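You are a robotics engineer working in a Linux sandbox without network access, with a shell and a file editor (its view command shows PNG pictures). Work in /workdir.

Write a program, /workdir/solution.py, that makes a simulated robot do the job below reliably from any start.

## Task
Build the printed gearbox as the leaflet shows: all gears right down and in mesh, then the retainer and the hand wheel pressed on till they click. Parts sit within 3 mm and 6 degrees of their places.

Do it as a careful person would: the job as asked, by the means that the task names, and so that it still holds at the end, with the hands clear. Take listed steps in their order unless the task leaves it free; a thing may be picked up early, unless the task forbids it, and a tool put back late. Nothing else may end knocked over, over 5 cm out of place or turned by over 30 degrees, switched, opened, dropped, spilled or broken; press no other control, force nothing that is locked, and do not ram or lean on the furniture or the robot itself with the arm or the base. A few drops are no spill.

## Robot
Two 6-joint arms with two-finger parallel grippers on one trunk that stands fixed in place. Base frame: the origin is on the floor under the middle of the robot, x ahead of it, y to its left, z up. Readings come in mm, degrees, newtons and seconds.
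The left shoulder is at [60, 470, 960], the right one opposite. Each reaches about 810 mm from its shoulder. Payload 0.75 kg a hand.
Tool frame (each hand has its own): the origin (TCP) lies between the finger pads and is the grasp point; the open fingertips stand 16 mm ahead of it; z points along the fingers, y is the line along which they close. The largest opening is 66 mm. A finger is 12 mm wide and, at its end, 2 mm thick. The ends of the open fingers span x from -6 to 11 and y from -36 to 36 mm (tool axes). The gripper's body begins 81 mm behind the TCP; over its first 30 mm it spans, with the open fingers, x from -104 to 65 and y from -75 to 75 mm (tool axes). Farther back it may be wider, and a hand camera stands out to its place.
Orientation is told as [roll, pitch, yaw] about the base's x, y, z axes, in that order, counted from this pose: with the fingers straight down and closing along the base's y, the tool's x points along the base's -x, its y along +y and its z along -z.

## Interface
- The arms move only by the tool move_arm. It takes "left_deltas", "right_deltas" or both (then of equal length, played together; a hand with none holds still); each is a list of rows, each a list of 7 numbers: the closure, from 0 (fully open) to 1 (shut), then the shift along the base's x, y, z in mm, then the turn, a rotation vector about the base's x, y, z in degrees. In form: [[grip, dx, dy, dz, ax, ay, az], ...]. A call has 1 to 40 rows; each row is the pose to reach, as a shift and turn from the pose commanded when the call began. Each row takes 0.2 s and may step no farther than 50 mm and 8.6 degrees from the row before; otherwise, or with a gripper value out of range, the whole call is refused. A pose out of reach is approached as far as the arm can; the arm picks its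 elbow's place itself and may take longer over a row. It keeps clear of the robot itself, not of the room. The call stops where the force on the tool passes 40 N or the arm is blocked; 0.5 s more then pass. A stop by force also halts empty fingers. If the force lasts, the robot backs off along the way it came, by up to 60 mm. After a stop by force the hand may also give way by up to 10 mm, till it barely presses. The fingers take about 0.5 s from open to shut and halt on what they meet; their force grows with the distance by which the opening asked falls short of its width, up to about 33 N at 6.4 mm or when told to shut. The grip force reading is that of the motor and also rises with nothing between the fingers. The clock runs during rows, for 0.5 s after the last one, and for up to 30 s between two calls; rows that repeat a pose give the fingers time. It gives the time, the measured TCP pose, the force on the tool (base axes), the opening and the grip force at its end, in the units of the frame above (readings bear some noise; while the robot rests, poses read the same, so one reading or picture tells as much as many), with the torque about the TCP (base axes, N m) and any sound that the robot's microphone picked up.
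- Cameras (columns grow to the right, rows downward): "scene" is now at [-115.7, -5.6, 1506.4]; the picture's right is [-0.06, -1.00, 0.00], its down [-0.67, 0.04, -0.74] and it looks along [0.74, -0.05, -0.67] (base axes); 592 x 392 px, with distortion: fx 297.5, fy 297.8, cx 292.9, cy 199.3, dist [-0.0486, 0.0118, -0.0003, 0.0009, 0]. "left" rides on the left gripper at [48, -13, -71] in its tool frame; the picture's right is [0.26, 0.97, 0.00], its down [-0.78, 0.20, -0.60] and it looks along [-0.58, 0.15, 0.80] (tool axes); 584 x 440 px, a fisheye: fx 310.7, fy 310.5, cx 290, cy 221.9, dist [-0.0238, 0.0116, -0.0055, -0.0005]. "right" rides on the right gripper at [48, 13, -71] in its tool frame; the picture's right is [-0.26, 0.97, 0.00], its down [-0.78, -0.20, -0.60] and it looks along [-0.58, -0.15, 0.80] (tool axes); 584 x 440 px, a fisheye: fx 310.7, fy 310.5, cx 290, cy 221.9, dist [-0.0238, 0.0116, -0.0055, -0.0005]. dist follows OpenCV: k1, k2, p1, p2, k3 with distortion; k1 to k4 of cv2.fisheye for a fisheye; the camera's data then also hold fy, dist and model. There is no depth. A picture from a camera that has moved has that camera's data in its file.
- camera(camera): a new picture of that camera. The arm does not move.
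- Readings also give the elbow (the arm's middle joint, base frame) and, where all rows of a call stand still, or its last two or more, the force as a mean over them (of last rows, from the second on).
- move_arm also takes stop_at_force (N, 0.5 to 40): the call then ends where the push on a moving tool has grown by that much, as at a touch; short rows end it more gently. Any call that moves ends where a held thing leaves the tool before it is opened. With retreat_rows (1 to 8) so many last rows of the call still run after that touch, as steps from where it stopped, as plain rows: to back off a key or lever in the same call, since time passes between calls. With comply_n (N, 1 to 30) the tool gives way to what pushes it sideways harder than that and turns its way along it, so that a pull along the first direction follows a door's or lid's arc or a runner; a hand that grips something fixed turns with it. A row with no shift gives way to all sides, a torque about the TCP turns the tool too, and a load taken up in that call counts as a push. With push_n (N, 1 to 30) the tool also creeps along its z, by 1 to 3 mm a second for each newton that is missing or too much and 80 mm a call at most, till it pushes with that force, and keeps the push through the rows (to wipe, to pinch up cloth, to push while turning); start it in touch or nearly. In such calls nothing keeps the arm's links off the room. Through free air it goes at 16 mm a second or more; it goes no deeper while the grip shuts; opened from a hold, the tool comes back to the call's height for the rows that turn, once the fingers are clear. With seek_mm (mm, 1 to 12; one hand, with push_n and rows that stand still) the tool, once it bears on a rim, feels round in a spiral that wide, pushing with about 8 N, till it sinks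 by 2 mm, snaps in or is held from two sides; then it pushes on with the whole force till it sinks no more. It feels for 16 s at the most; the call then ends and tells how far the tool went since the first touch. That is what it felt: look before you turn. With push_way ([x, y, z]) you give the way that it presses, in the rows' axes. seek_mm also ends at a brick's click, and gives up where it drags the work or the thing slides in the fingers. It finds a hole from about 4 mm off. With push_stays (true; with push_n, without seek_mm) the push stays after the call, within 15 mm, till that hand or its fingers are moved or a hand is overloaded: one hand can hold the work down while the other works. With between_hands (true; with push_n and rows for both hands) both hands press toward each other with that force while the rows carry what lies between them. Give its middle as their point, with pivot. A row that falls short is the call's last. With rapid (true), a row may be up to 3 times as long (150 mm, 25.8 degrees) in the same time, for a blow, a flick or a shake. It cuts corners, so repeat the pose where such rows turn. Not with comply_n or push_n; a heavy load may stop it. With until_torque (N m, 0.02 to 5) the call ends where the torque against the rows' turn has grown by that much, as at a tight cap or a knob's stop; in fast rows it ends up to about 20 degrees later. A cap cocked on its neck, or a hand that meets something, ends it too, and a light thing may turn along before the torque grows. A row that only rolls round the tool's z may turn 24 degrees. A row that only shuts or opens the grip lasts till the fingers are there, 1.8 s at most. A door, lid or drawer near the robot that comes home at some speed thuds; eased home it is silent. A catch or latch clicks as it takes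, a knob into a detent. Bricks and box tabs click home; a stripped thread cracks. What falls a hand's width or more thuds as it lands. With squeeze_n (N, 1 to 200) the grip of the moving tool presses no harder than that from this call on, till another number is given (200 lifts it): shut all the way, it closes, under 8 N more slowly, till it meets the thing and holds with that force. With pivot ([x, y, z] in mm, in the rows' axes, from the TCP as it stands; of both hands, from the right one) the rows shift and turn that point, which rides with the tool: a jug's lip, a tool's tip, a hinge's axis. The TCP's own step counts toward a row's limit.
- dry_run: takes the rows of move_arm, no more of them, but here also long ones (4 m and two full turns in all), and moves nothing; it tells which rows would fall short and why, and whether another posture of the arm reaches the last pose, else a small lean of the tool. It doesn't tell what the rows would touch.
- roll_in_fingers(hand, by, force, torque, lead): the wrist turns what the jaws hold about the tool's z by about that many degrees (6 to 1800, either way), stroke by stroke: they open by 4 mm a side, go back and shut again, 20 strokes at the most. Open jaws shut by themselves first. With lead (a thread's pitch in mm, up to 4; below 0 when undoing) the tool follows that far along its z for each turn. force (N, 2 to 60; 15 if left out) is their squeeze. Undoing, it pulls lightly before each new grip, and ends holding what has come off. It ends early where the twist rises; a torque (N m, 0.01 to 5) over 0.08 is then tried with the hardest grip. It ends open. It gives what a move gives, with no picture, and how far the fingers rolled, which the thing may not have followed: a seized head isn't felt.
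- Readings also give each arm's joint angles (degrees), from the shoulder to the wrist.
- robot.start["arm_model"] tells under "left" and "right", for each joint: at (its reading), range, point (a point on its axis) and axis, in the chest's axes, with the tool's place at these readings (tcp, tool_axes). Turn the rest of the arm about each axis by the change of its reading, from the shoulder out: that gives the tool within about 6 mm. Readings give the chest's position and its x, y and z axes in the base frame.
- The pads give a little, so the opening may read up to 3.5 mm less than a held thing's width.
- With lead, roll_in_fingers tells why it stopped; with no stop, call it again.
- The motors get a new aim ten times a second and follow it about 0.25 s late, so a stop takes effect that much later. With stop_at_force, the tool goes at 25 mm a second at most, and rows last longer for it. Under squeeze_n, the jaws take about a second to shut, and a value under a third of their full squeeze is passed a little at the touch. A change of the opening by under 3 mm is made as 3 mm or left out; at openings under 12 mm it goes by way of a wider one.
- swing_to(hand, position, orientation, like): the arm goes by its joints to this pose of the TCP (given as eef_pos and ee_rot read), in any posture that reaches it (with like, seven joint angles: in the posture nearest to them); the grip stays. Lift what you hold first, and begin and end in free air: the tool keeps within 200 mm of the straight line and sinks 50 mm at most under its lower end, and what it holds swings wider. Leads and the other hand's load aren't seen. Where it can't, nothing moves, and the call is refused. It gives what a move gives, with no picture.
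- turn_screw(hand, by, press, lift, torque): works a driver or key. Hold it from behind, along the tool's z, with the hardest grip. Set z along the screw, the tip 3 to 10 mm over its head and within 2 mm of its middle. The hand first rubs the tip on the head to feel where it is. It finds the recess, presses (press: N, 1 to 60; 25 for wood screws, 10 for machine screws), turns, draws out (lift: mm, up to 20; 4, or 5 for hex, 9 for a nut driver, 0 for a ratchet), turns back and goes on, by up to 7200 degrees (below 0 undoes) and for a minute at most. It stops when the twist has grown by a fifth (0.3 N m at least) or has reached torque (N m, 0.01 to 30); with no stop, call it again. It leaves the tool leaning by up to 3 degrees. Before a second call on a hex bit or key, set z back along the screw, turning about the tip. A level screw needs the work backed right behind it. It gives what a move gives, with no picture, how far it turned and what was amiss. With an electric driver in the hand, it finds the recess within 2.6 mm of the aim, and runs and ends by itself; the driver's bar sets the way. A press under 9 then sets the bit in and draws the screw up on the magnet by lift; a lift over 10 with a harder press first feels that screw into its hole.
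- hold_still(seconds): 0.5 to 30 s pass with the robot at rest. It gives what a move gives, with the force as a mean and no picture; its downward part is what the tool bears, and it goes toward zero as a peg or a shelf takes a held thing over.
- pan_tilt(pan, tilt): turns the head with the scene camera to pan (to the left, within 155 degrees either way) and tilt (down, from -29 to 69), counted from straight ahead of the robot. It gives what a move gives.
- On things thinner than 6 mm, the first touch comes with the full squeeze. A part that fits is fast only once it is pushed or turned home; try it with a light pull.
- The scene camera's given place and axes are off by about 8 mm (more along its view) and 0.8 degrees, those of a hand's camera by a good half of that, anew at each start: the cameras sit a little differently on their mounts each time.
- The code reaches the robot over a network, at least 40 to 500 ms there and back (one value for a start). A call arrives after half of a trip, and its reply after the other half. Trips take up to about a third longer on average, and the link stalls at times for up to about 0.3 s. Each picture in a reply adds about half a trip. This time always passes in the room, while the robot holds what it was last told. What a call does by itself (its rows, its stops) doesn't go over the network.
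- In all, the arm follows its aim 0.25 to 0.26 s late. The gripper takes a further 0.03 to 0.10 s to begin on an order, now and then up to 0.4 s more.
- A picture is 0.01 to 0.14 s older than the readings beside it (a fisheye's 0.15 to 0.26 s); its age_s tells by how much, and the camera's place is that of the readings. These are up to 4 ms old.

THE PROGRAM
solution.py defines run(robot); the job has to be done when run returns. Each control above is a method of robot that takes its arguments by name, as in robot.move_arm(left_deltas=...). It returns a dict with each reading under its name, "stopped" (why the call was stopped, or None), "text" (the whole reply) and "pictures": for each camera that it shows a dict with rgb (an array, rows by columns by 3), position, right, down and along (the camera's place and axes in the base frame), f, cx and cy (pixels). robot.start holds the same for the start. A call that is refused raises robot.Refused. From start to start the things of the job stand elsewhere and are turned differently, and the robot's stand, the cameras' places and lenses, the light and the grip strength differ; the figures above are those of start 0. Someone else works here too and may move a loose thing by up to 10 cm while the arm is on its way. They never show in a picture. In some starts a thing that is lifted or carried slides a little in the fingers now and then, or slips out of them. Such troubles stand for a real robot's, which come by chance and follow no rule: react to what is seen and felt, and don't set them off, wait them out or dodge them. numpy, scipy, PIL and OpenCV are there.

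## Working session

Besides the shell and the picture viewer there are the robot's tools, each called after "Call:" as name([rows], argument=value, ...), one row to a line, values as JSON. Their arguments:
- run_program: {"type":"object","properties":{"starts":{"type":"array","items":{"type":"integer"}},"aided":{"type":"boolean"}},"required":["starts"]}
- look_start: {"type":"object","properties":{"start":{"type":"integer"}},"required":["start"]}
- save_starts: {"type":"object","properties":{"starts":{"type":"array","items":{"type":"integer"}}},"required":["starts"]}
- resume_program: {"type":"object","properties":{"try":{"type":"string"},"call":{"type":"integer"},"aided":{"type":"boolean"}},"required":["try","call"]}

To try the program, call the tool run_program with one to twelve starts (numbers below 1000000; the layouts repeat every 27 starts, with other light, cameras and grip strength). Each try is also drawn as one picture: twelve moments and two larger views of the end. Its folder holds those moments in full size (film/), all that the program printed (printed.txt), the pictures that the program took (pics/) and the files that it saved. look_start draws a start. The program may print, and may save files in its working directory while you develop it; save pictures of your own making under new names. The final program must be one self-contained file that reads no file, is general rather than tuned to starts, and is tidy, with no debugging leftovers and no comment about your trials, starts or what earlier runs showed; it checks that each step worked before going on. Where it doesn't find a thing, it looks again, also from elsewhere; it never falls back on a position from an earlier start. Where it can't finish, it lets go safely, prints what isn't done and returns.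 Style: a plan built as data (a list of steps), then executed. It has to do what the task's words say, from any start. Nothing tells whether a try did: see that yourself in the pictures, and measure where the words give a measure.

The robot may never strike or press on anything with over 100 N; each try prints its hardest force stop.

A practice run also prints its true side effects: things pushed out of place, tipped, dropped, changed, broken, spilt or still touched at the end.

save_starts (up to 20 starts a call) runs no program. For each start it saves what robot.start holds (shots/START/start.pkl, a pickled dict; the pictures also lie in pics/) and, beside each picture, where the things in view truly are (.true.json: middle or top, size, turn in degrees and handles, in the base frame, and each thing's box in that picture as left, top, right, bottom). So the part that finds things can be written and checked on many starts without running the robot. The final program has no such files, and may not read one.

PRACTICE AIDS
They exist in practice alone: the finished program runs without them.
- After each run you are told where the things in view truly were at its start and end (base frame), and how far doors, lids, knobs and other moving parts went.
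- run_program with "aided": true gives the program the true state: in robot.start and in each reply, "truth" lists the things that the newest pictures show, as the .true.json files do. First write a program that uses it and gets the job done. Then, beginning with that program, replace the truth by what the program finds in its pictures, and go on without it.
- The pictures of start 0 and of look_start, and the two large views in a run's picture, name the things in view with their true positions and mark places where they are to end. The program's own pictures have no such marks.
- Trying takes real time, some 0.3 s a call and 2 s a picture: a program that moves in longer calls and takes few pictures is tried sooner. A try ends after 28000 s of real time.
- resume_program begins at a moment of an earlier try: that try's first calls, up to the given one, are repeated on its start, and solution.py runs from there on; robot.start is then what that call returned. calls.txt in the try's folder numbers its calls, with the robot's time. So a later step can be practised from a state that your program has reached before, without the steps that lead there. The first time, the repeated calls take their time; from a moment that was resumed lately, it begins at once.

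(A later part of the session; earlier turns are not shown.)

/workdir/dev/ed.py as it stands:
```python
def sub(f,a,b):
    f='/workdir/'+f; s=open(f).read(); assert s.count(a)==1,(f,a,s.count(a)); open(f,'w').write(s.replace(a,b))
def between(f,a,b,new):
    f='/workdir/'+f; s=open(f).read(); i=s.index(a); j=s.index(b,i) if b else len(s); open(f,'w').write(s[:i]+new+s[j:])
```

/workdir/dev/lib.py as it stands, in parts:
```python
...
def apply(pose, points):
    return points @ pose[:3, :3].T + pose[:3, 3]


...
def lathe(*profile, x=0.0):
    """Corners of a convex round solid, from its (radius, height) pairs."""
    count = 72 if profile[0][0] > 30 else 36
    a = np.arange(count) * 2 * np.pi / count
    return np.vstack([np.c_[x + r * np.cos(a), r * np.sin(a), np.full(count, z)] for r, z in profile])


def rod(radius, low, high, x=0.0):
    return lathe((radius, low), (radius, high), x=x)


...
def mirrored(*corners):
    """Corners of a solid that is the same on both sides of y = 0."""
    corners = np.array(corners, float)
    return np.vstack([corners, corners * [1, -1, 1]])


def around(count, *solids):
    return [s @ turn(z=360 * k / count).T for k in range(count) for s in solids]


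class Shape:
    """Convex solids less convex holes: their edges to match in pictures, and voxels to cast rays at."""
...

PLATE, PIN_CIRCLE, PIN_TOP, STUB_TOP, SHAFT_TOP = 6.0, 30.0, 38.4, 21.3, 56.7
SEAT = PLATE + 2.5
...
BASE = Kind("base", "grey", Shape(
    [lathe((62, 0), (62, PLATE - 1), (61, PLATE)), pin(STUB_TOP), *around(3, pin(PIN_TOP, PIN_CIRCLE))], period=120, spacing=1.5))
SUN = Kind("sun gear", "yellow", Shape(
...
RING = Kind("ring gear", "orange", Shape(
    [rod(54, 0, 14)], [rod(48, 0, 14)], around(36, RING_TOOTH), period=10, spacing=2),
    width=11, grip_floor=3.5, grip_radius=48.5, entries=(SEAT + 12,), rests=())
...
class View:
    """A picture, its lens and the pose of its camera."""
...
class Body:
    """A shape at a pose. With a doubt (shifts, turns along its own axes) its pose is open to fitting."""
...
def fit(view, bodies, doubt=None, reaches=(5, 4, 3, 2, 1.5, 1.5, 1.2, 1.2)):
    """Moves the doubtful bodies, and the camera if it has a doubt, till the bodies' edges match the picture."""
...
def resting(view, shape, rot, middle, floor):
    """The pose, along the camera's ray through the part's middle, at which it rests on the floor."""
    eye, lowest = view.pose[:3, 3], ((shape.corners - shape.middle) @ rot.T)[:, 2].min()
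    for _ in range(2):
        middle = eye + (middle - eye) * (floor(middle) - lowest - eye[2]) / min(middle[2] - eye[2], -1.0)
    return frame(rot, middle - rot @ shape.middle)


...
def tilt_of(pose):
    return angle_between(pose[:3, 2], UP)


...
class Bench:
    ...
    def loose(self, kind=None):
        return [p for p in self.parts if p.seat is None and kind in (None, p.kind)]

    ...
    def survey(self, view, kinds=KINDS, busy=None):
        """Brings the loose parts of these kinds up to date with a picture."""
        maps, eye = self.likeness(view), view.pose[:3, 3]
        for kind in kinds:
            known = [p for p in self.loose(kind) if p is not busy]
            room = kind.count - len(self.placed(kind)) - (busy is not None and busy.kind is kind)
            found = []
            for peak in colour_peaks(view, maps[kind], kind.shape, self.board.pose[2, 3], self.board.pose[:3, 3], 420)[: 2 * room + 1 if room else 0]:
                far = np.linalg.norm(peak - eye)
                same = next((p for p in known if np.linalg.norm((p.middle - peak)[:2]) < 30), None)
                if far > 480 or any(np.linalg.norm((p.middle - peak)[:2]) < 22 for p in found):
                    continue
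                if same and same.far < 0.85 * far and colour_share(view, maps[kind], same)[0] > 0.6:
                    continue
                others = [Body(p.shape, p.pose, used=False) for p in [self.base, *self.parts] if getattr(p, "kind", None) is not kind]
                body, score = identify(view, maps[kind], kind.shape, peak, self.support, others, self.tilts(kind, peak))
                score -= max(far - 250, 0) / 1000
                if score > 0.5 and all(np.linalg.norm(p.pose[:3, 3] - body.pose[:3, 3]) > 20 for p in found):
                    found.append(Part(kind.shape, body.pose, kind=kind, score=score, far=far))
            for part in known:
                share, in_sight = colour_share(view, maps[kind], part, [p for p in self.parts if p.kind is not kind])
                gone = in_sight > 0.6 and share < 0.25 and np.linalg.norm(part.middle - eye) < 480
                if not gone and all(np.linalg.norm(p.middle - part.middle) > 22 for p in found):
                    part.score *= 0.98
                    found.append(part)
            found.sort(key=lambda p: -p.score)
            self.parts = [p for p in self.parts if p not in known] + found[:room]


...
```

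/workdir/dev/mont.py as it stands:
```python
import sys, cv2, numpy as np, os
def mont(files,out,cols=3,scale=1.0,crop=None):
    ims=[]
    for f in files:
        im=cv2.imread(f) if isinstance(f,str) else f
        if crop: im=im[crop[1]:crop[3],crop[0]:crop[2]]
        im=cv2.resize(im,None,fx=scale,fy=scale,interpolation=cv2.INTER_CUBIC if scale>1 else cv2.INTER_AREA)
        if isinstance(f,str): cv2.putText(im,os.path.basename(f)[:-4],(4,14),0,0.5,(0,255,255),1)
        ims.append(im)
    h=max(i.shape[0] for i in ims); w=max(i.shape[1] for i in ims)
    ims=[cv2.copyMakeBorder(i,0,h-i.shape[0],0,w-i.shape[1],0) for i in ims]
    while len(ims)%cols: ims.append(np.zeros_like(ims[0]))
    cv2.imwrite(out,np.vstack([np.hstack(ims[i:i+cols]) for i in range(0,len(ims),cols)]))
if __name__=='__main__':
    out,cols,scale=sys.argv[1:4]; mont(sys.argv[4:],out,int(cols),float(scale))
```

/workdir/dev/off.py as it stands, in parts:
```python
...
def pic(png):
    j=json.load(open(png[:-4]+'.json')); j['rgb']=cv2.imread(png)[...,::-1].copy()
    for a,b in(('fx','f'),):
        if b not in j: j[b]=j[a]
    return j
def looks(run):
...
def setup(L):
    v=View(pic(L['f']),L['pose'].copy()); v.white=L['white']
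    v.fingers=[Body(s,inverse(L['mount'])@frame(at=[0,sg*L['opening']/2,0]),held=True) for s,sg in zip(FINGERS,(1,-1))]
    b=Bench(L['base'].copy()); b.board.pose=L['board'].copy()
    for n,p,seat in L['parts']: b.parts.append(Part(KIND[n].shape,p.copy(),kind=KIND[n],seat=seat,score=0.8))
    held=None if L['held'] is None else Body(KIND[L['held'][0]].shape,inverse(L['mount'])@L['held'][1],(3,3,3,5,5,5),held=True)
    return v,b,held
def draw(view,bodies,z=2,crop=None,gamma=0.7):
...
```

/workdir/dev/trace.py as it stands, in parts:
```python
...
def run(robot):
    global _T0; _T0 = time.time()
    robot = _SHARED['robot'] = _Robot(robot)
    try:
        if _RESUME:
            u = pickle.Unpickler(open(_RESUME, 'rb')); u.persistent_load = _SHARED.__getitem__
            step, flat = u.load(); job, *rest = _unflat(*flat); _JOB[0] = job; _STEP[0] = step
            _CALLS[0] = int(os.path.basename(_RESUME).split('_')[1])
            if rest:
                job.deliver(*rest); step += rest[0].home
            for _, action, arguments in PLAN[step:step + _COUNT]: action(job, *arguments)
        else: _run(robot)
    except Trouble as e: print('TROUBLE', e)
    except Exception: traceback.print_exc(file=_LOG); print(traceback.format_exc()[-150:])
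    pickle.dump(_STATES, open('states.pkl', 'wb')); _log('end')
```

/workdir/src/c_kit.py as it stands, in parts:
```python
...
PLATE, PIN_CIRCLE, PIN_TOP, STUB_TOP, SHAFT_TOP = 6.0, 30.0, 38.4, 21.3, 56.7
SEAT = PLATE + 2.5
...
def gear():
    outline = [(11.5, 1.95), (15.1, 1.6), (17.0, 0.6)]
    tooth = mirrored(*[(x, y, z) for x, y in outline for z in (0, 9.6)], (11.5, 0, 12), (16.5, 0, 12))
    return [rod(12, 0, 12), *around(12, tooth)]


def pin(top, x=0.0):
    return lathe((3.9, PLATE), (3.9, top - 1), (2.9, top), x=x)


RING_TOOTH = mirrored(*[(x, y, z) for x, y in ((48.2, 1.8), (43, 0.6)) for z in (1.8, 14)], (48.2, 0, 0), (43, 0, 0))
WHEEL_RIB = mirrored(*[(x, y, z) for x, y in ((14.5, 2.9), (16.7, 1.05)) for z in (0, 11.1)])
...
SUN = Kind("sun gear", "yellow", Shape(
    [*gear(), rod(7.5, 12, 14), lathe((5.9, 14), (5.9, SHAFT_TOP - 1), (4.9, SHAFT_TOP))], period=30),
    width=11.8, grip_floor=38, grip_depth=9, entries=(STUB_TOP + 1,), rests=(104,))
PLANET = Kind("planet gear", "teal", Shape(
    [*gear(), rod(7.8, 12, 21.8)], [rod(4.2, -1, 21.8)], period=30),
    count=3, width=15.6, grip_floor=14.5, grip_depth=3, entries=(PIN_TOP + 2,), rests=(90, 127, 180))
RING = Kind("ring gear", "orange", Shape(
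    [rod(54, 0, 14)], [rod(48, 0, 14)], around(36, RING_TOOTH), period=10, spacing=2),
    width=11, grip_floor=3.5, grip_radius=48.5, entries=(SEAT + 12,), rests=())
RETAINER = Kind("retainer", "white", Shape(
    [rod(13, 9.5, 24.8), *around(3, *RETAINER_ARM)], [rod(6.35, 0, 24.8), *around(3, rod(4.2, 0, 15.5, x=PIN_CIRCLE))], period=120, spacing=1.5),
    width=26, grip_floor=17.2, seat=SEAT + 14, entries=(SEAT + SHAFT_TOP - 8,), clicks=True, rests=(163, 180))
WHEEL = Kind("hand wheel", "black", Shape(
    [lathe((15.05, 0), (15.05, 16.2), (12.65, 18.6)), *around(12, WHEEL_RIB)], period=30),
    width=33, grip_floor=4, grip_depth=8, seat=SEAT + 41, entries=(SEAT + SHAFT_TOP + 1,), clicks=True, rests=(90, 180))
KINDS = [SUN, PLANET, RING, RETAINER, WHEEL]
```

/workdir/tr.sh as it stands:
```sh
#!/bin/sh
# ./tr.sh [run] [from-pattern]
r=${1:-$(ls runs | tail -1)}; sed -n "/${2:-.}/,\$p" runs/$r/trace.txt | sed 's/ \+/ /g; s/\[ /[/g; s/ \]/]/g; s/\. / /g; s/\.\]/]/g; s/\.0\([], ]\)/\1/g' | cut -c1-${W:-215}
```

View /workdir/v/m.png

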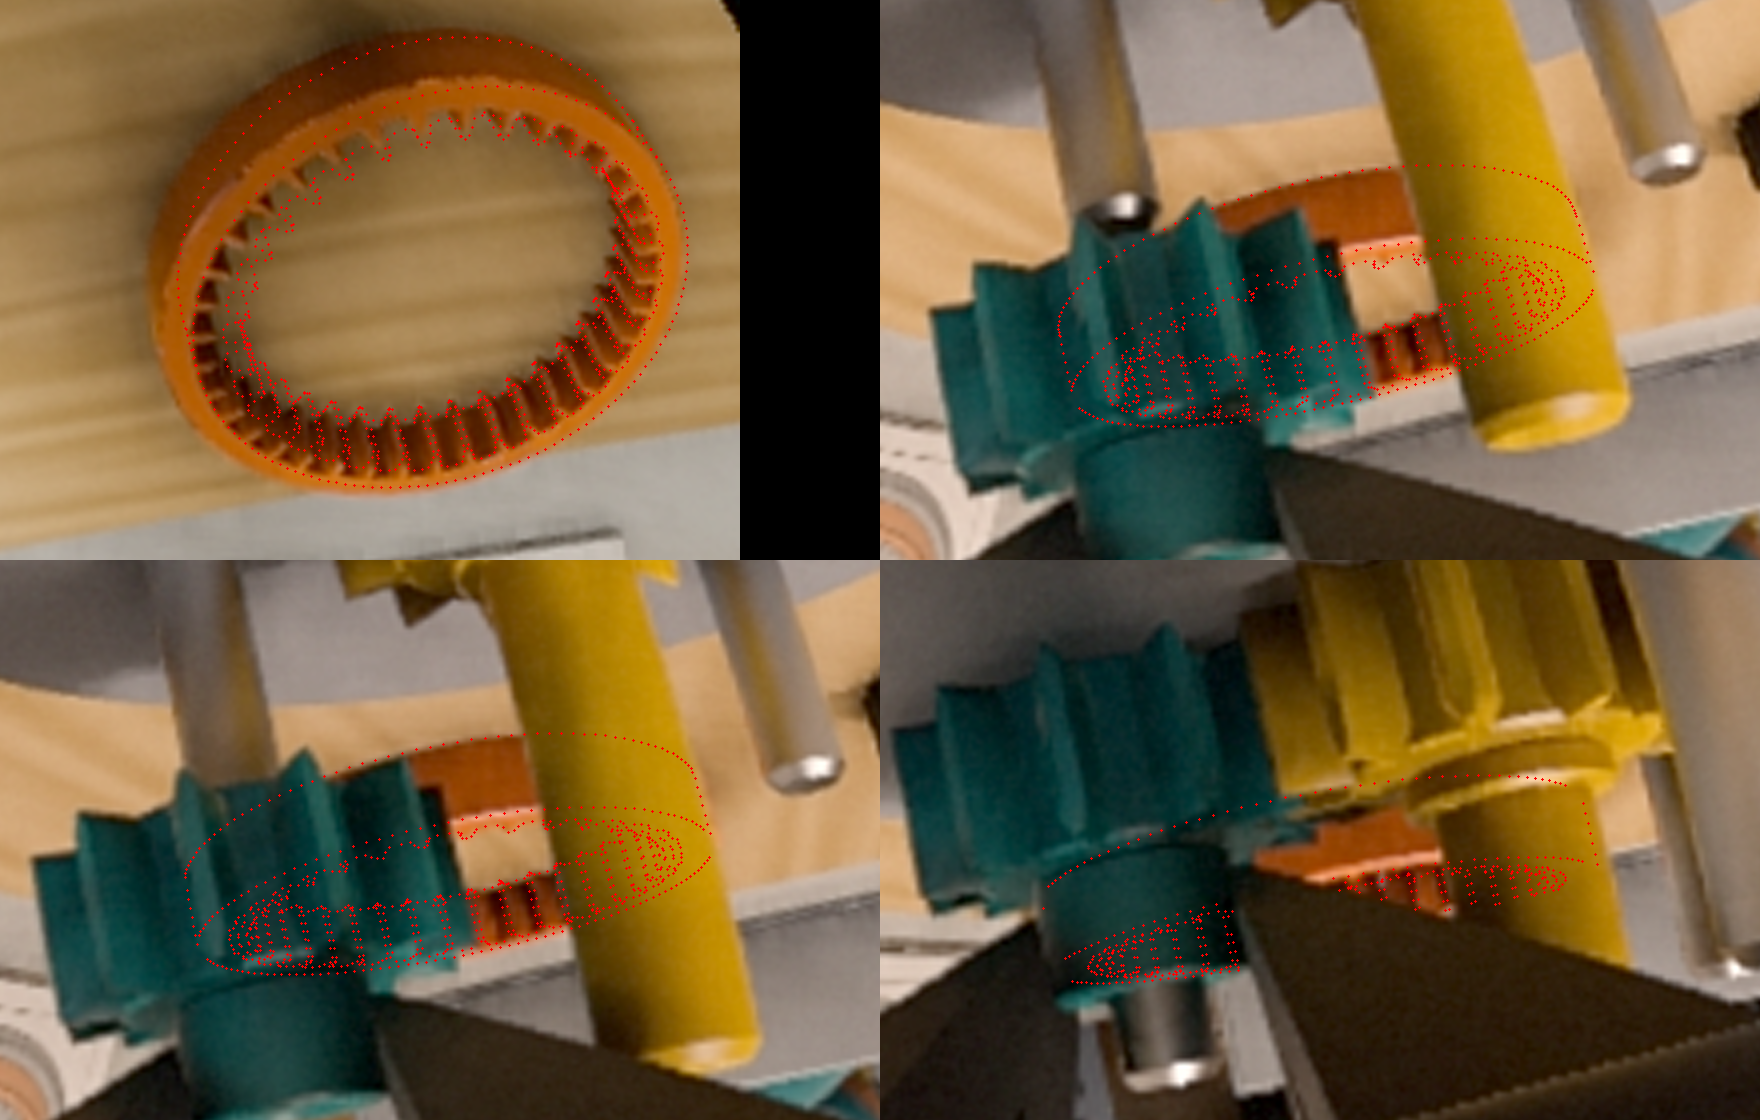

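```bash
cd /workdir; cat > dev/e1.py <<'E'
from ed import *
f='src/c_kit.py'
sub(f,"= 6.0, 30.0, 38.4, 21.3, 56.7","= 7.2, 30.0, 39.6, 22.5, 56.7")
sub(f,"lathe((62, 0), (62, PLATE - 1), (61, PLATE))","lathe((60.8, 0), (62, 1.2), (62, PLATE - 1), (61, PLATE))")
f='src/g_bench.py'
sub(f,"                score -= max(far - 250, 0) / 1000\n","""                score -= max(far - 250, 0) / 1000
                if body and far > 180 and tilt_of(body.pose) < 5:
                    body.pose = resting(view, kind.shape, body.pose[:3, :3], apply(body.pose, kind.shape.middle), self.support)
""")
sub('dev/trace.py',"            if rest:\n","            if _PATCH: exec(_PATCH)\n            if rest:\n")
E
cd dev; python3 e1.py; cd ..; cat > mk.sh <<'E'
#!/bin/sh
cd /workdir; cat src/[a-z]_*.py > dev/lib.py; cp dev/lib.py solution.py
[ "$1" = final ] && exit
cat dev/trace.py >> solution.py
echo "_RESUME = '${1:+/workdir/runs/$1}'; _COUNT = ${2:-99}; _PATCH = '''$3'''" >> solution.py
E
./mk.sh 021_start3/snap_128_step.pkl 9 "
b=job.bench; b.base.pose=shifted(b.base.pose,-1.2*UP); b.board.pose=shifted(b.board.pose,-1.2*UP)
for p in b.loose(): p.pose[2,3]=750.5"
```

```text
(no output)
```

Call:
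resume_program(try="021_start3", call=128, aided=true)

```text
start 3: the program ran to its end; ended at 289 s after 4 calls; force stops 0; side effects: none; picture: runs/022_start3/film.png
truly, at the start (base frame, mm): sun gear middle [437.0, 183.0, 779.0], turned 179.0 degrees; planet gear middle [405.0, -97.0, 752.0], turned 91.0 degrees; planet gear middle [472.0, -205.0, 762.0], turned -73.0 degrees; planet gear middle [628.0, -115.0, 762.0], turned -56.0 degrees; ring gear middle [606.0, 140.0, 757.0], turned -78.0 degrees; three-armed retainer middle [600.0, -206.0, 763.0], turned -70.0 degrees; hand wheel middle [503.0, 115.0, 759.0], turned 8.0 degrees; gearbox base middle [555.0, -10.0, 771.0], turned -90.0 degrees; gearbox kit board middle [550.0, -10.0, 745.0], turned -90.0 degrees; folded teal t-shirt middle [522.0, -450.0, 792.0], turned -90.0 degrees; teal t-shirt middle [565.0, 474.0, 779.0], its own corners (two of the hem, then the upper outer ends) [[560.0, 393.0, 746.0], [542.0, 469.0, 745.0], [663.0, 490.0, 745.0], [492.0, 413.0, 747.0]], the middle of its top edge [618.0, 564.0, 745.0], 17% lying open; folded teal t-shirt middle [533.0, -451.0, 771.0], turned -89.0 degrees; washing tub middle [575.0, 465.0, 770.0], turned 0.0 degrees; folded teal t-shirt middle [525.0, -447.0, 750.0], turned -91.0 degrees
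truly, at the end (base frame, mm): sun gear middle [554.0, -10.0, 789.0], turned 148.0 degrees; planet gear middle [584.0, -11.0, 772.0], turned 166.0 degrees; planet gear middle [540.0, 16.0, 772.0], turned -47.0 degrees; planet gear middle [539.0, -36.0, 772.0], turned -16.0 degrees; ring gear middle [606.0, 140.0, 757.0], turned -78.0 degrees; three-armed retainer middle [600.0, -206.0, 763.0], turned -70.0 degrees; hand wheel middle [503.0, 115.0, 759.0], turned 8.0 degrees; gearbox base middle [554.0, -10.0, 771.0], turned -91.0 degrees; gearbox kit board middle [550.0, -10.0, 745.0], turned -90.0 degrees; folded teal t-shirt middle [522.0, -450.0, 792.0], turned -90.0 degrees; gearbox leaflet middle [814.0, -5.0, 873.0], turned -92.0 degrees; folded teal t-shirt middle [533.0, -451.0, 771.0], turned -89.0 degrees; folded teal t-shirt middle [525.0, -447.0, 750.0], turned -91.0 degrees; washing tub middle [575.0, 465.0, 770.0], turned 0.0 degrees; teal t-shirt middle [565.0, 474.0, 779.0], its own corners (two of the hem, then the upper outer ends) [[560.0, 393.0, 746.0], [542.0, 469.0, 745.0], [663.0, 490.0, 745.0], [492.0, 413.0, 747.0]], the middle of its top edge [618.0, 564.0, 745.0], 17% lying open
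TROUBLE no way to take the ring gear
```

```bash
cd /workdir; ./tr.sh
```

```text
[128 0+0s] == ring gear round the planets
[128 2+0s] plan left ring g [606.1 144.6 750.5] tilt 0 yaw 3 s0.63 d193 cost 1.3 pick hd -71 ln 40 open 33 -> home [555 -6 760.2] hd -75 ln 40 q [-41 57 61 -40 34 62]
[132 7+8s] plan None
[132 12+8s] plan None
[132 12+8s] TROUBLE in approach no way to take the ring gear
[132 12+8s] end
```

```bash
cd /workdir; cat > dev/t47.py <<'E'
from off import *
L=looks('022_start3'); c=max(L); v,b,held=setup(L[c])
b.loose(RING)[0].far=np.inf
b.survey(v,[RING]); r=b.loose(RING)[0]; print(r.pose,r.score,r.match,r.far)
cv2.imwrite('../v/m.png',draw(v,[r],3,(0,0,584,330)))
E
cd dev; python3 t47.py
```

```text
[[  1.    -0.04   0.   606.24]
 [  0.04   1.    -0.   144.19]
 [ -0.     0.     1.   747.14]
 [  0.     0.     0.     1.  ]] 0.8951232483185373 0.0 142.84008221107655
```

View /workdir/v/m.png

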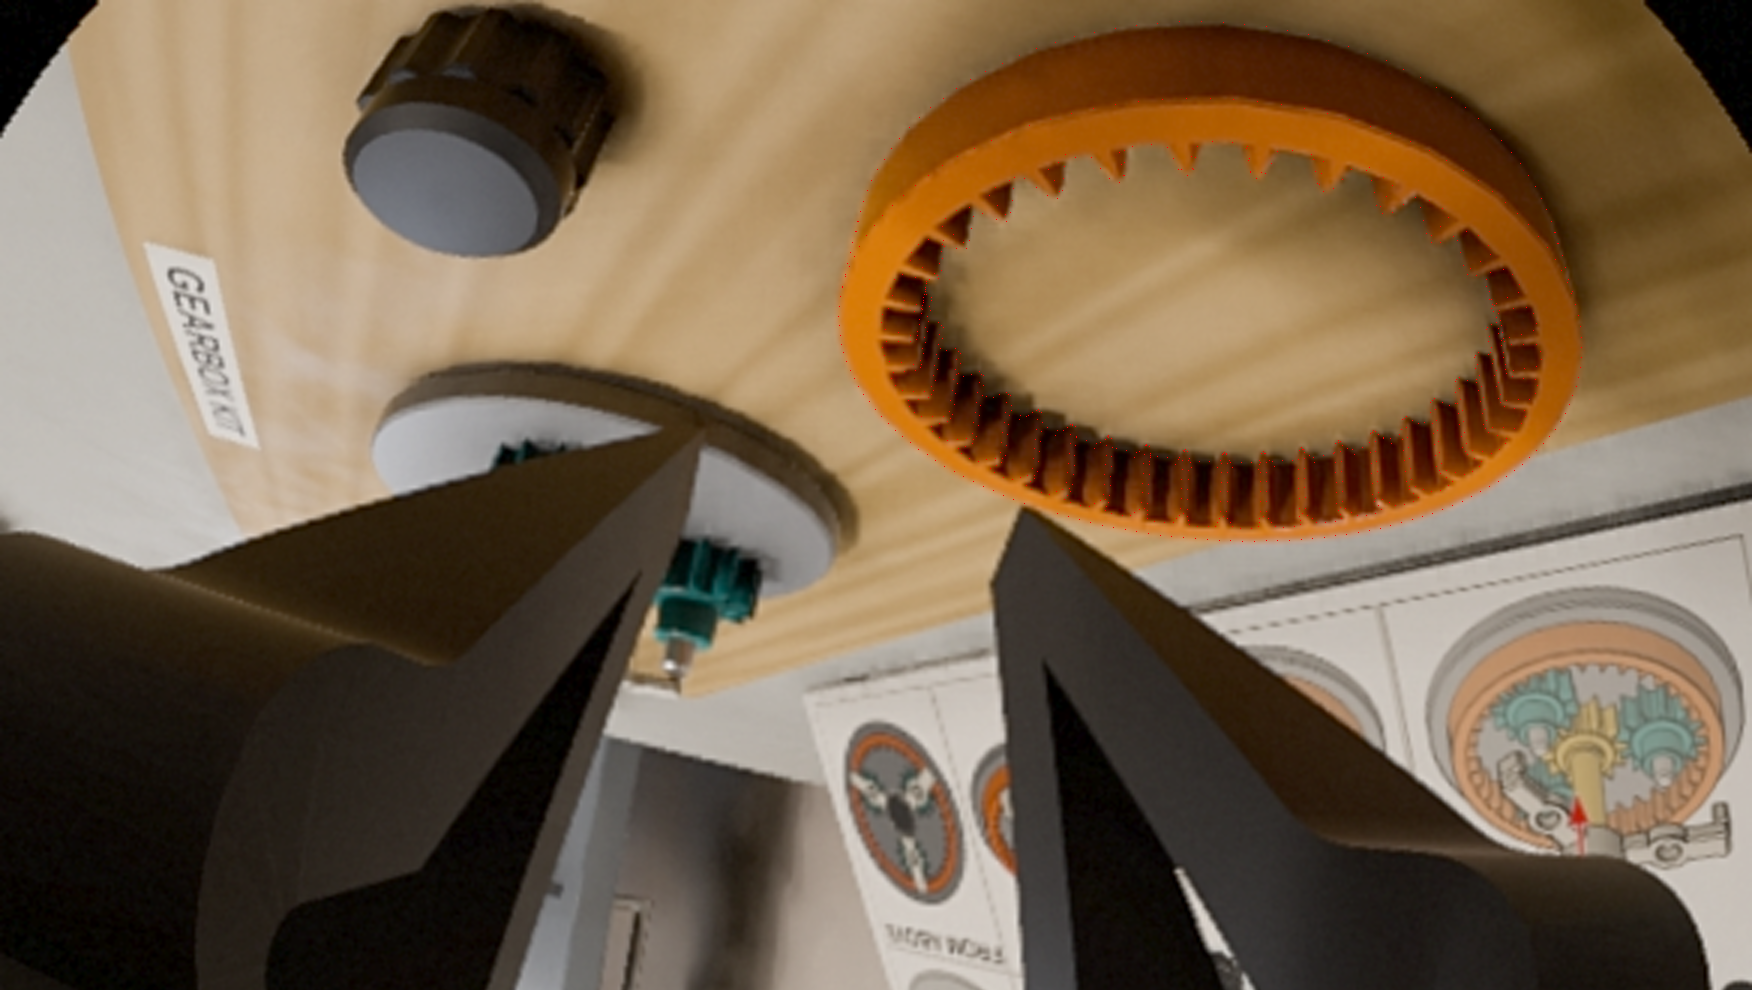

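```bash
cd /workdir; cat > dev/t47.py <<'E'
from off import *
L=looks('021_start3'); ims=[]
for c,crop in ((75,(110,0,470,190)),(56,(170,60,420,200)),(124,(150,0,450,190))):
    c=min(L,key=lambda k:abs(k-c)); v=View(pic(L[c]['f'])); ims.append(draw(v,[],3 if c!=56 else 4,crop,0.5))
mont(ims[:2],'../v/m.png',1)
E
cd dev; python3 t47.py
```

```text
(no output)
```

View /workdir/v/m.png

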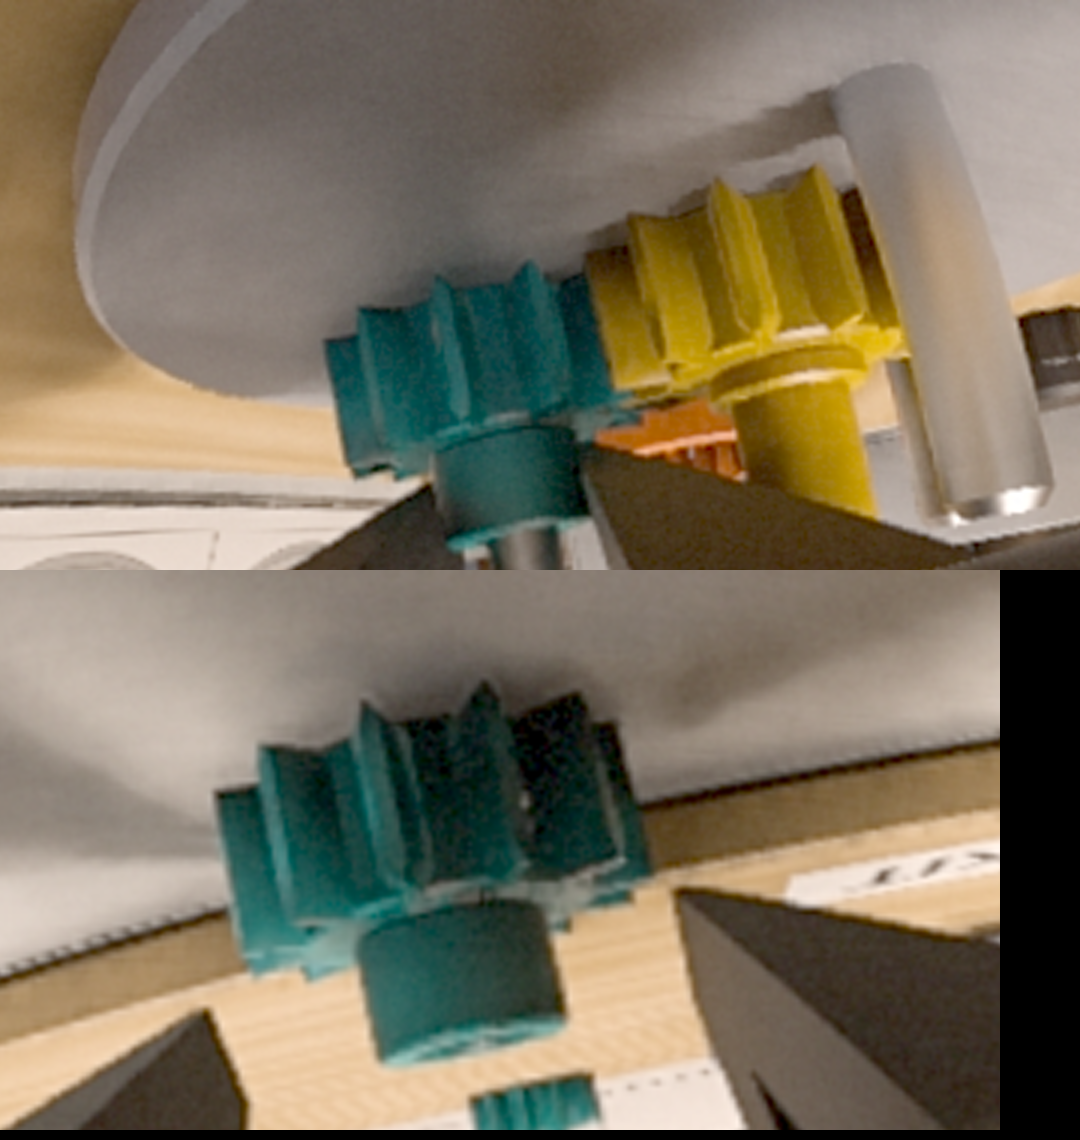

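```bash
cd /workdir; cat > dev/e1.py <<'E'
from ed import *
f='src/c_kit.py'
sub(f,"= 7.2, 30.0, 39.6, 22.5, 56.7\nSEAT = PLATE + 2.5\n","= 9.7, 30.0, 42.1, 25.0, 58.1\nSEAT, GEAR_TOP = 10.0, 14.0\n")
sub(f,"lathe((60.8, 0), (62, 1.2), (62, PLATE - 1), (61, PLATE))","rod(40, 0, 3.7), lathe((62, 3.7), (62, PLATE - 1), (61, PLATE))")
between(f,"    tooth = mirrored(","def pin(",'''    tooth = mirrored(*[(x, y, z) for x, y in outline for z in (2, GEAR_TOP - 2.4)], (11.5, 0, GEAR_TOP), (16.5, 0, GEAR_TOP))
    return [rod(6, 0, 2), rod(12, 2, GEAR_TOP), *around(12, tooth)]


''')
sub(f,"rod(7.5, 12, 14), lathe((5.9, 14),","rod(7.5, GEAR_TOP, 16), lathe((5.9, 16),")
sub(f,"grip_floor=38, grip_depth=9, entries=(STUB_TOP + 1,)","grip_floor=40, grip_depth=9, entries=(STUB_TOP - 0.5,)")
sub(f,"rod(7.8, 12, 21.8)], [rod(4.2, -1, 21.8)]","rod(7.8, GEAR_TOP, 23.8)], [rod(4.2, 0, 23.8)]")
sub(f,"grip_floor=14.5, grip_depth=3, entries=(PIN_TOP + 2,)","grip_floor=16.5, grip_depth=3, entries=(PIN_TOP - 0.3,)")
sub(f,"for z in (1.8, 14)], (48.2, 0, 0), (43, 0, 0))","for z in (2, 12)], *[(x, 0, z) for x in (48.2, 43) for z in (0, 14)])")
sub(f,"entries=(SEAT + 12,), rests=())","entries=(SEAT + GEAR_TOP,), rests=())")
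sub(f,"seat=SEAT + 14, entries=(SEAT + SHAFT_TOP - 8,)","seat=SEAT + GEAR_TOP, entries=(SEAT + SHAFT_TOP - 9.5,)")
sub(f,"entries=(SEAT + SHAFT_TOP + 1,)","entries=(SEAT + SHAFT_TOP,)")
E
cd dev; python3 e1.py; cd ..; ./mk.sh; cat > dev/t47.py <<'E'
from off import *
L=looks('022_start3'); c=max(L); v,b,held=setup(L[c])
b.loose(RING)[0].far=np.inf
b.survey(v,[RING]); r=b.loose(RING)[0]; print(r.pose[:3,3],r.score)
def ringshape(ro=54,ri=48,tip=43,w0=1.8,w1=0.6,roof=2,h=14):
    t=mirrored(*[(x,y,z) for x,y in ((ri+.2,w0),(tip,w1)) for z in (roof,h-roof)],*[(x,0,z) for x in (ri+.2,tip) for z in (0,h)])
    return Shape([rod(ro,0,h)],[rod(ri,0,h)],around(36,t),period=10,spacing=2)
P=dict(ro=54,ri=48,tip=43,w0=1.8,w1=0.6,roof=2,h=14); pose=r.pose
for k,xs in (('ri',(47.5,48,48.5)),('tip',(42.5,43,43.5,44)),('w0',(1.4,1.8,2.2,2.6)),('w1',(.3,.6,.9)),('roof',(1,1.5,2,2.5,3)),('h',(13.5,14,14.5))):
    ys=[]
    for x in xs:
        bd=Body(ringshape(**{**P,k:x}),pose,(3,3,3,2,2,2)); fit(v,[bd],None,(2,1.5,1.2,1.2)); ys.append(bd.match)
    P[k]=xs[int(np.argmax(ys))]; print(k,np.round(ys,3),P[k],bd.pose[:3,3])
E
cd dev; python3 t47.py
```

```text
[606.26 144.14 747.17] 0.8884438033779137
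ri [0.6  0.65 0.62] 48 [606.47 144.   747.06]
tip [0.59 0.65 0.65 0.62] 43.5 [606.51 143.83 746.94]
w0 [0.65 0.65 0.61 0.61] 1.8 [606.46 143.96 747.07]
w1 [0.64 0.65 0.69] 0.9 [606.44 143.96 746.95]
roof [0.64 0.68 0.69 0.68 0.67] 2 [606.46 143.9  746.92]
h [0.68 0.69 0.67] 14 [606.47 143.92 746.54]
```

```bash
cd /workdir; sed -i 's/((48.2, 1.8), (43, 0.6))/((48.2, 1.8), (43.3, 0.9))/; s/for x in (48.2, 43) for z/for x in (48.2, 43.3) for z/' src/c_kit.py; ./mk.sh
```

```text
(no output)
```

Call:
run_program(starts=[3], aided=true)

```text
start 3: the program ran to its end; ended at 550 s after 273 calls; force stops 0; side effects: none; picture: runs/023_start3/film.png
truly, at the start (base frame, mm): sun gear middle [437.0, 183.0, 779.0], turned 179.0 degrees; planet gear middle [405.0, -97.0, 752.0], turned 91.0 degrees; planet gear middle [472.0, -205.0, 762.0], turned -73.0 degrees; planet gear middle [628.0, -115.0, 762.0], turned -56.0 degrees; ring gear middle [606.0, 140.0, 757.0], turned -78.0 degrees; three-armed retainer middle [600.0, -206.0, 763.0], turned -70.0 degrees; hand wheel middle [503.0, 115.0, 759.0], turned 8.0 degrees; gearbox base middle [555.0, -10.0, 771.0], turned -90.0 degrees; gearbox kit board middle [550.0, -10.0, 745.0], turned -90.0 degrees; folded teal t-shirt middle [522.0, -450.0, 792.0], turned -90.0 degrees; teal t-shirt middle [565.0, 474.0, 779.0], its own corners (two of the hem, then the upper outer ends) [[560.0, 393.0, 746.0], [542.0, 469.0, 745.0], [663.0, 490.0, 745.0], [492.0, 413.0, 747.0]], the middle of its top edge [618.0, 564.0, 745.0], 17% lying open; folded teal t-shirt middle [533.0, -451.0, 771.0], turned -89.0 degrees; washing tub middle [575.0, 465.0, 770.0], turned 0.0 degrees; folded teal t-shirt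 middle [525.0, -447.0, 750.0], turned -91.0 degrees
truly, at the end (base frame, mm): sun gear middle [555.0, -10.0, 789.0], turned 151.0 degrees; planet gear middle [585.0, -11.0, 772.0], turned 165.0 degrees; planet gear middle [540.0, 15.0, 772.0], turned -47.0 degrees; planet gear middle [540.0, -37.0, 772.0], turned -46.0 degrees; ring gear middle [555.0, -10.0, 767.0], turned -80.0 degrees; three-armed retainer middle [550.0, -1.0, 788.0], turned 30.0 degrees; hand wheel middle [555.0, -10.0, 816.0], turned -19.0 degrees; folded teal t-shirt middle [522.0, -450.0, 792.0], turned -90.0 degrees; folded teal t-shirt middle [533.0, -451.0, 771.0], turned -89.0 degrees; folded teal t-shirt middle [525.0, -447.0, 750.0], turned -91.0 degrees; teal t-shirt middle [565.0, 474.0, 779.0], its own corners (two of the hem, then the upper outer ends) [[560.0, 393.0, 746.0], [542.0, 469.0, 745.0], [663.0, 490.0, 745.0], [492.0, 413.0, 747.0]], the middle of its top edge [618.0, 564.0, 745.0], 17% lying open; washing tub middle [575.0, 465.0, 770.0], turned 0.0 degrees; gearbox base middle [555.0, -11.0, 771.0], turned -90.0 degrees
The gearbox is built.
```

```bash
cd /workdir; ./tr.sh | head -10 | cut -c1-90; ./tr.sh | grep -E "lower|went|inspect" | head -12 | cut -c1-110; ./tr.sh "" "== ring"
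```

```text
[0 0+0s] == find the base and the parts
[5 1+5s] spot [553.3 -19.3 743.9]
[22 19+29s] base [555.7 -6.1 748.5] 0.31 board [549.8 -5.4 748.5] ('left', array([0.3, 0 ,
[22 19+29s] sun ge [435.8 182.5 761.3] tilt 65 yaw 21 s0.84 d249
[22 19+29s] planet [406.8 -93.6 738.5] tilt 0 yaw 1 s0.95 d240
[22 19+29s] planet [474.6 -201.3 748.5] tilt 0 yaw 16 s0.93 d274
[22 19+29s] planet [629.3 -110.3 748.5] tilt 1 yaw 4 s0.92 d222
[22 19+29s] ring g [605.9 144 748.7] tilt 0 yaw 3 s0.64 d199
[22 19+29s] retain [592.2 -205.5 748.5] tilt 0 yaw 20 s0.92 d265
[22 19+29s] hand w [503.6 118.6 748.5] tilt 0 yaw 11 s0.77 d181
[43 22+82s] lower 18.9 True F [-0.7 1.9 5.1]
[48 22+91s] inspect b0.64 sun y0.9 m0.67 TRUE [0 0 39] tilt 0 yaw 151 base [556, -11] -90.0;
[67 50+149s] lower 37.6 False F [1.5 0.6 -1.4]
[69 50+179s] SAID ['the right tool went since the first touch: [-2.8, -1.3, -7]', 'stopped in row 5 (right han
[75 50+191s] inspect b0.66 pla y74.1 m0.53 TRUE [30 0 22] tilt 0 yaw 165 base [556, -11] -90.0;
[102 58+244s] lower 38.1 True F [-7.9 -4.6 3.6]
[107 58+253s] inspect b0.66 pla y14.7 m0.54 TRUE [-15 -26 22] tilt 0 yaw -46 base [556, -10] -90.0;
[134 65+326s] lower 36.6 True F [0.8 0.8 1.4]
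[139 65+341s] inspect b0.64 pla y42.5 m0.59 TRUE [-14 26 22] tilt 0 yaw -49 base [556, -9] -92.0;
[163 73+385s] lower 21 True F [-3.1 2.2 1.8]
[168 74+399s] inspect b0.57 rin y-0.8 m0.49 TRUE [1 -1 17] tilt 0 yaw -81 base [557, -9] -91.0;
[189 77+448s] lower 42.1 False F [0.7 0.8 0.4]
[139 65+341s] == ring gear round the planets
[139 69+341s] plan left ring g [605.9 144 748.7] tilt 0 yaw 3 s0.64 d199 cost 1.7 pick hd -66 ln 40 open 33 -> home [557.6 -5.2 758.5] hd -70 ln 40 q [-42 57 61 -37 30 54]
[143 72+349s] plan left ring g [606.2 143.3 747.7] tilt 0 yaw 2 s0.93 d142 cost 1.6 pick hd -66 ln 40 open 33 -> home [557.6 -5.2 758.5] hd -70 ln 40 q [-42 57 61 -37 30 54]
[154 73+363s] held ring gear m0.67 open 10.1 change [0.4 -0.4 0.5 -0.3 -0.1 0.2] tip in part [-44.4 -20.2 5.8]
[156 73+368s] miss [-0.3 -2.1 28.1 -0.1 -0 -0.6] m0.70 b0.57/167 0.68 0.61 0.65 0.39 F [0.4 -0.3 1.2] slip [-0 0 0 -0.1 -0.1 0.1] TRUE [0 -2 45] tilt 0 yaw -82 base [556, -9] -92.0
[156 73+368s] steer 20.0
[158 73+372s] miss [0.3 -0.4 21 0.2 -0 -0.1] m0.68 b0.58/192 0.54 0.62 0.53 0.33 F [0.5 0.3 0.8] slip [-0 0.1 -0.1 0.1 0.1 -0.1] TRUE [0 0 38] tilt 0 yaw -82 base [556, -9] -92.0
[163 73+385s] lower 21 True F [-3.1 2.2 1.8]
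[164 74+386s] miss [1.7 -1 0.3 0.4 -0.6 0.4] m0.59 b0.42/131 0.39 0.64 0.29 0.47 F [-3.1 2.2 1.8] slip [0.1 -0.1 -0.2 -0.1 -0.2 0.7] TRUE [2 -1 18] tilt 1 yaw -82 base [556, -9] -92.0
[166 74+397s] let go
[168 74+399s] inspect b0.57 rin y-0.8 m0.49 TRUE [1 -1 17] tilt 0 yaw -81 base [557, -9] -91.0;
[168 74+399s] == retainer pressed on till it clicks
[168 74+399s] plan right retain [592.2 -205.5 748.5] tilt 0 yaw 20 s0.92 d265 cost 0.9 pick hd -34 ln 40 open 48 -> home [557.5 -5.6 772.5] hd 65 ln 40 q [38 56 56 30 36 -44]
[172 76+407s] plan right retain [592.8 -205.1 749.2] tilt 0 yaw 20 s0.81 d148 cost 0.5 pick hd -34 ln 40 open 48 -> home [557.5 -5.6 772.5] hd 65 ln 40 q [38 56 56 30 36 -44]
[181 76+424s] held retainer m0.60 open 24.6 change [0.5 -0.5 -0.6 -0.1 -0 0.3] tip in part [1.7 -2.5 20.4]
[183 76+433s] miss [-0.5 0.5 47.5 0.8 -0.5 -0.3] m0.59 b0.67/230 0.50 0.49 0.00 0.56 0.49 F [1.5 0.1 1.1] slip [0.1 -0.2 -0.1 -0.1 -0 0] TRUE [-6 9 84] tilt 1 yaw 29 base [557, -9] -91.0
[183 77+433s] steer 40.6
[185 77+436s] miss [0.4 -0.1 42.1 0.5 -0.5 -0.4] m0.57 b0.65/226 0.39 0.51 0.56 0.57 0.51 F [-2.8 -2.8 0.2] slip [-0 0.1 0 0 -0 0] TRUE [-5 9 79] tilt 0 yaw 29 base [557, -9] -91.0
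[189 77+448s] lower 42.1 False F [0.7 0.8 0.4]
[190 77+449s] miss [1 1 33 0.9 -0.6 -0.6] m0.60 b0.59/241 0.41 0.46 0.52 0.55 0.52 F [0.7 0.8 0.4] slip [-0 0.1 0 0.2 0.1 0.1] TRUE [-4 10 70] tilt 0 yaw 29 base [557, -9] -91.0
[191 77+520s] SAID ['the right tool went since the first touch: [-4.2, -3.5, -29.7]', 'stopped in row 5 (right hand): it sank and bears again, or is held from two sides; CM']
[192 77+524s] seek -> [0.1 -1 -0.4] bias [-0 -0]
[193 77+525s] miss [-0.2 -0.5 6.8 -1.4 0 0.2] m0.55 b0.35/70 0.50 0.42 0.38 0.46 0.50 F [0.1 -1 -0.4] slip [-1 1.3 0.4 2.9 2.1 0.8] TRUE [-5 9 43] tilt 2 yaw 30 base [557, -9] -91.0
[194 77+533s] bear [0.1 -0.7 -6.4] -> [0.6 0.6 2.3] [554.1 -10.9 811.5]
[195 77+540s] bear [0.4 0.4 -8] -> [3.1 1.5 10.2] [553.9 -11.3 809.8]
[196 77+546s] bear [2.2 1 -5.8] -> [1.5 1.3 14.5] [553.8 -11.5 809.7]
[197 77+553s] bear [1 0.9 -6.5] -> [6.2 5.6 20.4] [553.8 -11.6 809.5]
[198 77+560s] SAID ['heard: snap']
[198 77+560s] bear [4.3 3.9 -5.6] -> [2.7 3.2 23] [554.3 -11.9 808.4]
[199 77+565s] bear [1.9 2.2 -7] -> [4.9 4.3 26.1] [554 -11.9 807.9]
[200 77+571s] bear [3.4 3 -6.9] -> [0.2 0.2 30.1] [553.8 -11.9 807.1]
[202 77+576s] miss [-0.6 -0 1.3 0.5 0.2 -0.3] m0.55 b0.26/107 0.51 0.44 0.38 0.42 0.50 F [-2.3 -1.5 2.4] slip [0.7 -0.8 2 -1.3 -1.1 1.1] TRUE [-6 10 38] tilt 0 yaw 30 base [556, -11] -90.0
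[204 77+582s] let go
[206 78+585s] inspect b0.55 ret y120.3 m0.61 TRUE [-6 10 38] tilt 0 yaw 30 base [556, -11] -90.0;
[206 78+585s] == hand wheel pressed on till it clicks
[206 78+585s] plan left hand w [503.6 118.6 748.5] tilt 0 yaw 11 s0.77 d181 cost 1 pick hd -4 ln 40 open 55 -> home [556.5 -6.4 799.5] hd -30 ln 40 q [-47 56 55 20 32 -31]
[210 79+592s] plan left hand w [501.5 117.6 750.2] tilt 1 yaw 11 s0.84 d124 cost 0.3 pick hd -4 ln 39 open 55 -> home [556.5 -6.4 799.5] hd -30 ln 40 q [-47 56 55 20 32 -31]
[223 79+607s] held hand wheel m0.45 open 32.2 change [-0.7 0 -0.6 -0 -0.2 -0.3] tip in part [5.1 -1.1 6.9]
[225 80+612s] miss [0.2 -1.5 30.2 -0.1 0.1 -0.1] m0.48 b0.47/272 0.62 0.37 0.51 0.00 0.53 0.58 F [-5.3 3.2 0.2] slip [0 0 -0 0.1 -0 0.3] TRUE [1 -1 90] tilt 1 yaw -19 base [556, -11] -90.0
[225 80+612s] steer 23.1
[227 80+615s] miss [0.8 -2.2 24.6 -0.3 -0.2 -0.2] m0.48 b0.47/270 0.58 0.40 0.48 0.58 0.55 0.58 F [0.9 -0.9 1.1] slip [-0 0 0 0 -0.1 0] TRUE [1 -2 84] tilt 1 yaw -19 base [556, -11] -90.0
[227 80+615s] steer 22.6
[229 80+617s] miss [0 -1.2 23.2 -0.1 -0 0.1] m0.48 b0.50/275 0.54 0.39 0.51 0.50 0.50 0.56 F [-0.7 0.8 -0.2] slip [0 -0 0 0 -0 -0.1] TRUE [1 -1 83] tilt 1 yaw -19 base [556, -11] -90.0
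[233 80+633s] lower 23.2 False F [1.9 -1.9 -1.1]
[234 80+634s] miss [2.5 -3.9 17.8 -0.8 -0.6 -0.1] m0.48 b0.42/270 0.53 0.48 0.40 0.45 0.51 0.58 F [1.9 -1.9 -1.1] slip [0.1 0 -0 0.1 0.2 0.1] TRUE [3 -4 78] tilt 2 yaw -19 base [556, -11] -90.0
[235 80+713s] SAID ['the left tool went since the first touch: [-2.2, 4.7, -2]']
[236 80+716s] seek -> [0.4 -0.9 1.2] bias [-0.2 -0.3]
[237 81+718s] miss [2.7 -2 16.3 2.7 5.7 -0.2] m0.45 b0.42/272 0.46 0.35 0.38 0.51 0.54 0.58 F [0.4 -0.9 1.2] slip [-1.5 0.4 0.6 2.7 9 0.2] TRUE [5 -3 77] tilt 7 yaw -19 base [555, -10] -90.0
[237 81+718s] steer 19.6
[239 81+723s] miss [0.7 -1.2 21 -0.1 0.5 -0] m0.45 b0.43/259 0.48 0.46 0.49 0.88 0.60 0.59 F [4.3 -5.3 -3.1] slip [0.1 0 -0 0.1 0.3 0.2] TRUE [2 -2 81] tilt 0 yaw -19 base [555, -10] -90.0
[239 81+723s] steer 19.6
[241 81+726s] miss [-0.1 -1.1 21.4 -0.3 0.2 -0.3] m0.47 b0.55/259 0.52 0.48 0.52 0.93 0.63 0.58 F [4.3 -5.5 -2.7] slip [-0.1 0 -0 0.1 0.1 -0.1] TRUE [1 -2 82] tilt 0 yaw -19 base [555, -10] -90.0
[243 81+728s] lower 21.4 False F [3 -1.3 -0.9]
[244 81+729s] miss [0.1 -1.5 20.1 -0.5 -0.2 -0.2] m0.46 b0.55/256 0.50 0.43 0.53 0.60 0.60 0.60 F [3 -1.3 -0.9] slip [-0 0 0 -0 -0 0.1] TRUE [2 -3 82] tilt 1 yaw -19 base [555, -10] -90.0
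[245 81+806s] SAID ['the left tool went since the first touch: [-3.3, 1.6, -0.7]']
[246 81+810s] seek -> [0.3 1.3 1] bias [-0.2 -0.3]
[247 81+811s] miss [-0.6 -3.7 18 -1.3 -1.2 -1.6] m0.43 b0.52/246 0.44 0.47 0.57 0.54 0.58 0.57 F [0.3 1.3 1] slip [-0.4 0.1 0.8 0.3 1.1 -0] TRUE [1 -4 78] tilt 1 yaw -20 base [555, -11] -90.0
[247 81+811s] steer 19.6
[249 82+814s] miss [-1.1 0.5 18.4 0.6 1 -0.2] m0.44 b0.49/259 0.47 0.52 0.54 0.45 0.62 0.57 F [0.9 -0.3 -3] slip [-0.1 -0 -0.2 0 1.1 -0] TRUE [0 0 78] tilt 2 yaw -19 base [555, -11] -90.0
[249 82+814s] steer 19.6
[251 82+817s] miss [-0.4 -1 21.1 0.7 1.1 -0.4] m0.48 b0.57/251 0.46 0.50 0.53 0.84 0.63 0.57 F [4.2 -4.7 -3.2] slip [-0.1 0.1 -0.4 0.7 1.3 0.1] TRUE [1 -1 81] tilt 1 yaw -19 base [555, -11] -90.0
[257 82+853s] lower 21.1 False F [0.4 -1 -0.8]
[258 82+854s] miss [-0.6 -0.1 6.6 0.3 0.3 -0] m0.44 b0.44/219 0.36 0.58 0.49 0.42 0.55 0.53 F [0.4 -1 -0.8] slip [0 0 -0 0.1 0.1 0.1] TRUE [1 -1 67] tilt 1 yaw -19 base [556, -11] -90.0
[259 82+862s] bear [0.3 -0.7 -6.8] -> [-0.9 -0.8 5.9] [549.9 -4.3 825.6]
[260 82+869s] bear [-0.6 -0.6 -5.1] -> [2.6 -1.5 9.2] [549.5 -4 825.4]
[261 82+876s] bear [1.8 -1 -6.8] -> [1.9 -0.8 13.7] [548.9 -3.8 825.1]
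[262 82+882s] SAID ['heard: snap']
[262 82+882s] bear [1.3 -0.6 -7.3] -> [2.4 -3.1 20.1] [548.9 -3.4 823.9]
[263 82+888s] bear [1.7 -2.2 -5.9] -> [3.4 -3.5 24] [548.8 -3.4 823.3]
[264 82+894s] bear [2.4 -2.4 -6] -> [4.8 -4.8 26.5] [548.3 -3 822.3]
[265 82+901s] bear [3.4 -3.4 -6.5] -> [3.8 -4.7 30.3] [547.9 -2.8 821.5]
[267 83+906s] miss [-2.8 1.9 5.2 0.3 0.1 -1.1] m0.41 b0.38/214 0.39 0.51 0.49 0.43 0.49 0.51 F [0.5 -0.7 1.6] slip [0.6 -0.2 2.8 -0.5 -0.9 0.7] TRUE [0 1 66] tilt 0 yaw -19 base [555, -11] -90.0
[269 83+914s] let go
[271 83+917s] inspect b0.51 han y-15.4 m0.28 TRUE [0 1 66] tilt 0 yaw -19 base [555, -11] -90.0;
[271 83+917s] == hands clear
[273 83+920s] end
```

```bash
cd /workdir; ls runs/023_start3/film; python3 dev/mont.py v/m.png 3 0.6 runs/023_start3/ov_{164,193,206,234,267,271}*.jpg
```

```text
00_0s.png
01_22s.png
02_41s.png
03_88s.png
04_134s.png
05_168s.png
06_210s.png
07_251s.png
08_314s.png
09_391s.png
10_462s.png
11_550s.png
```

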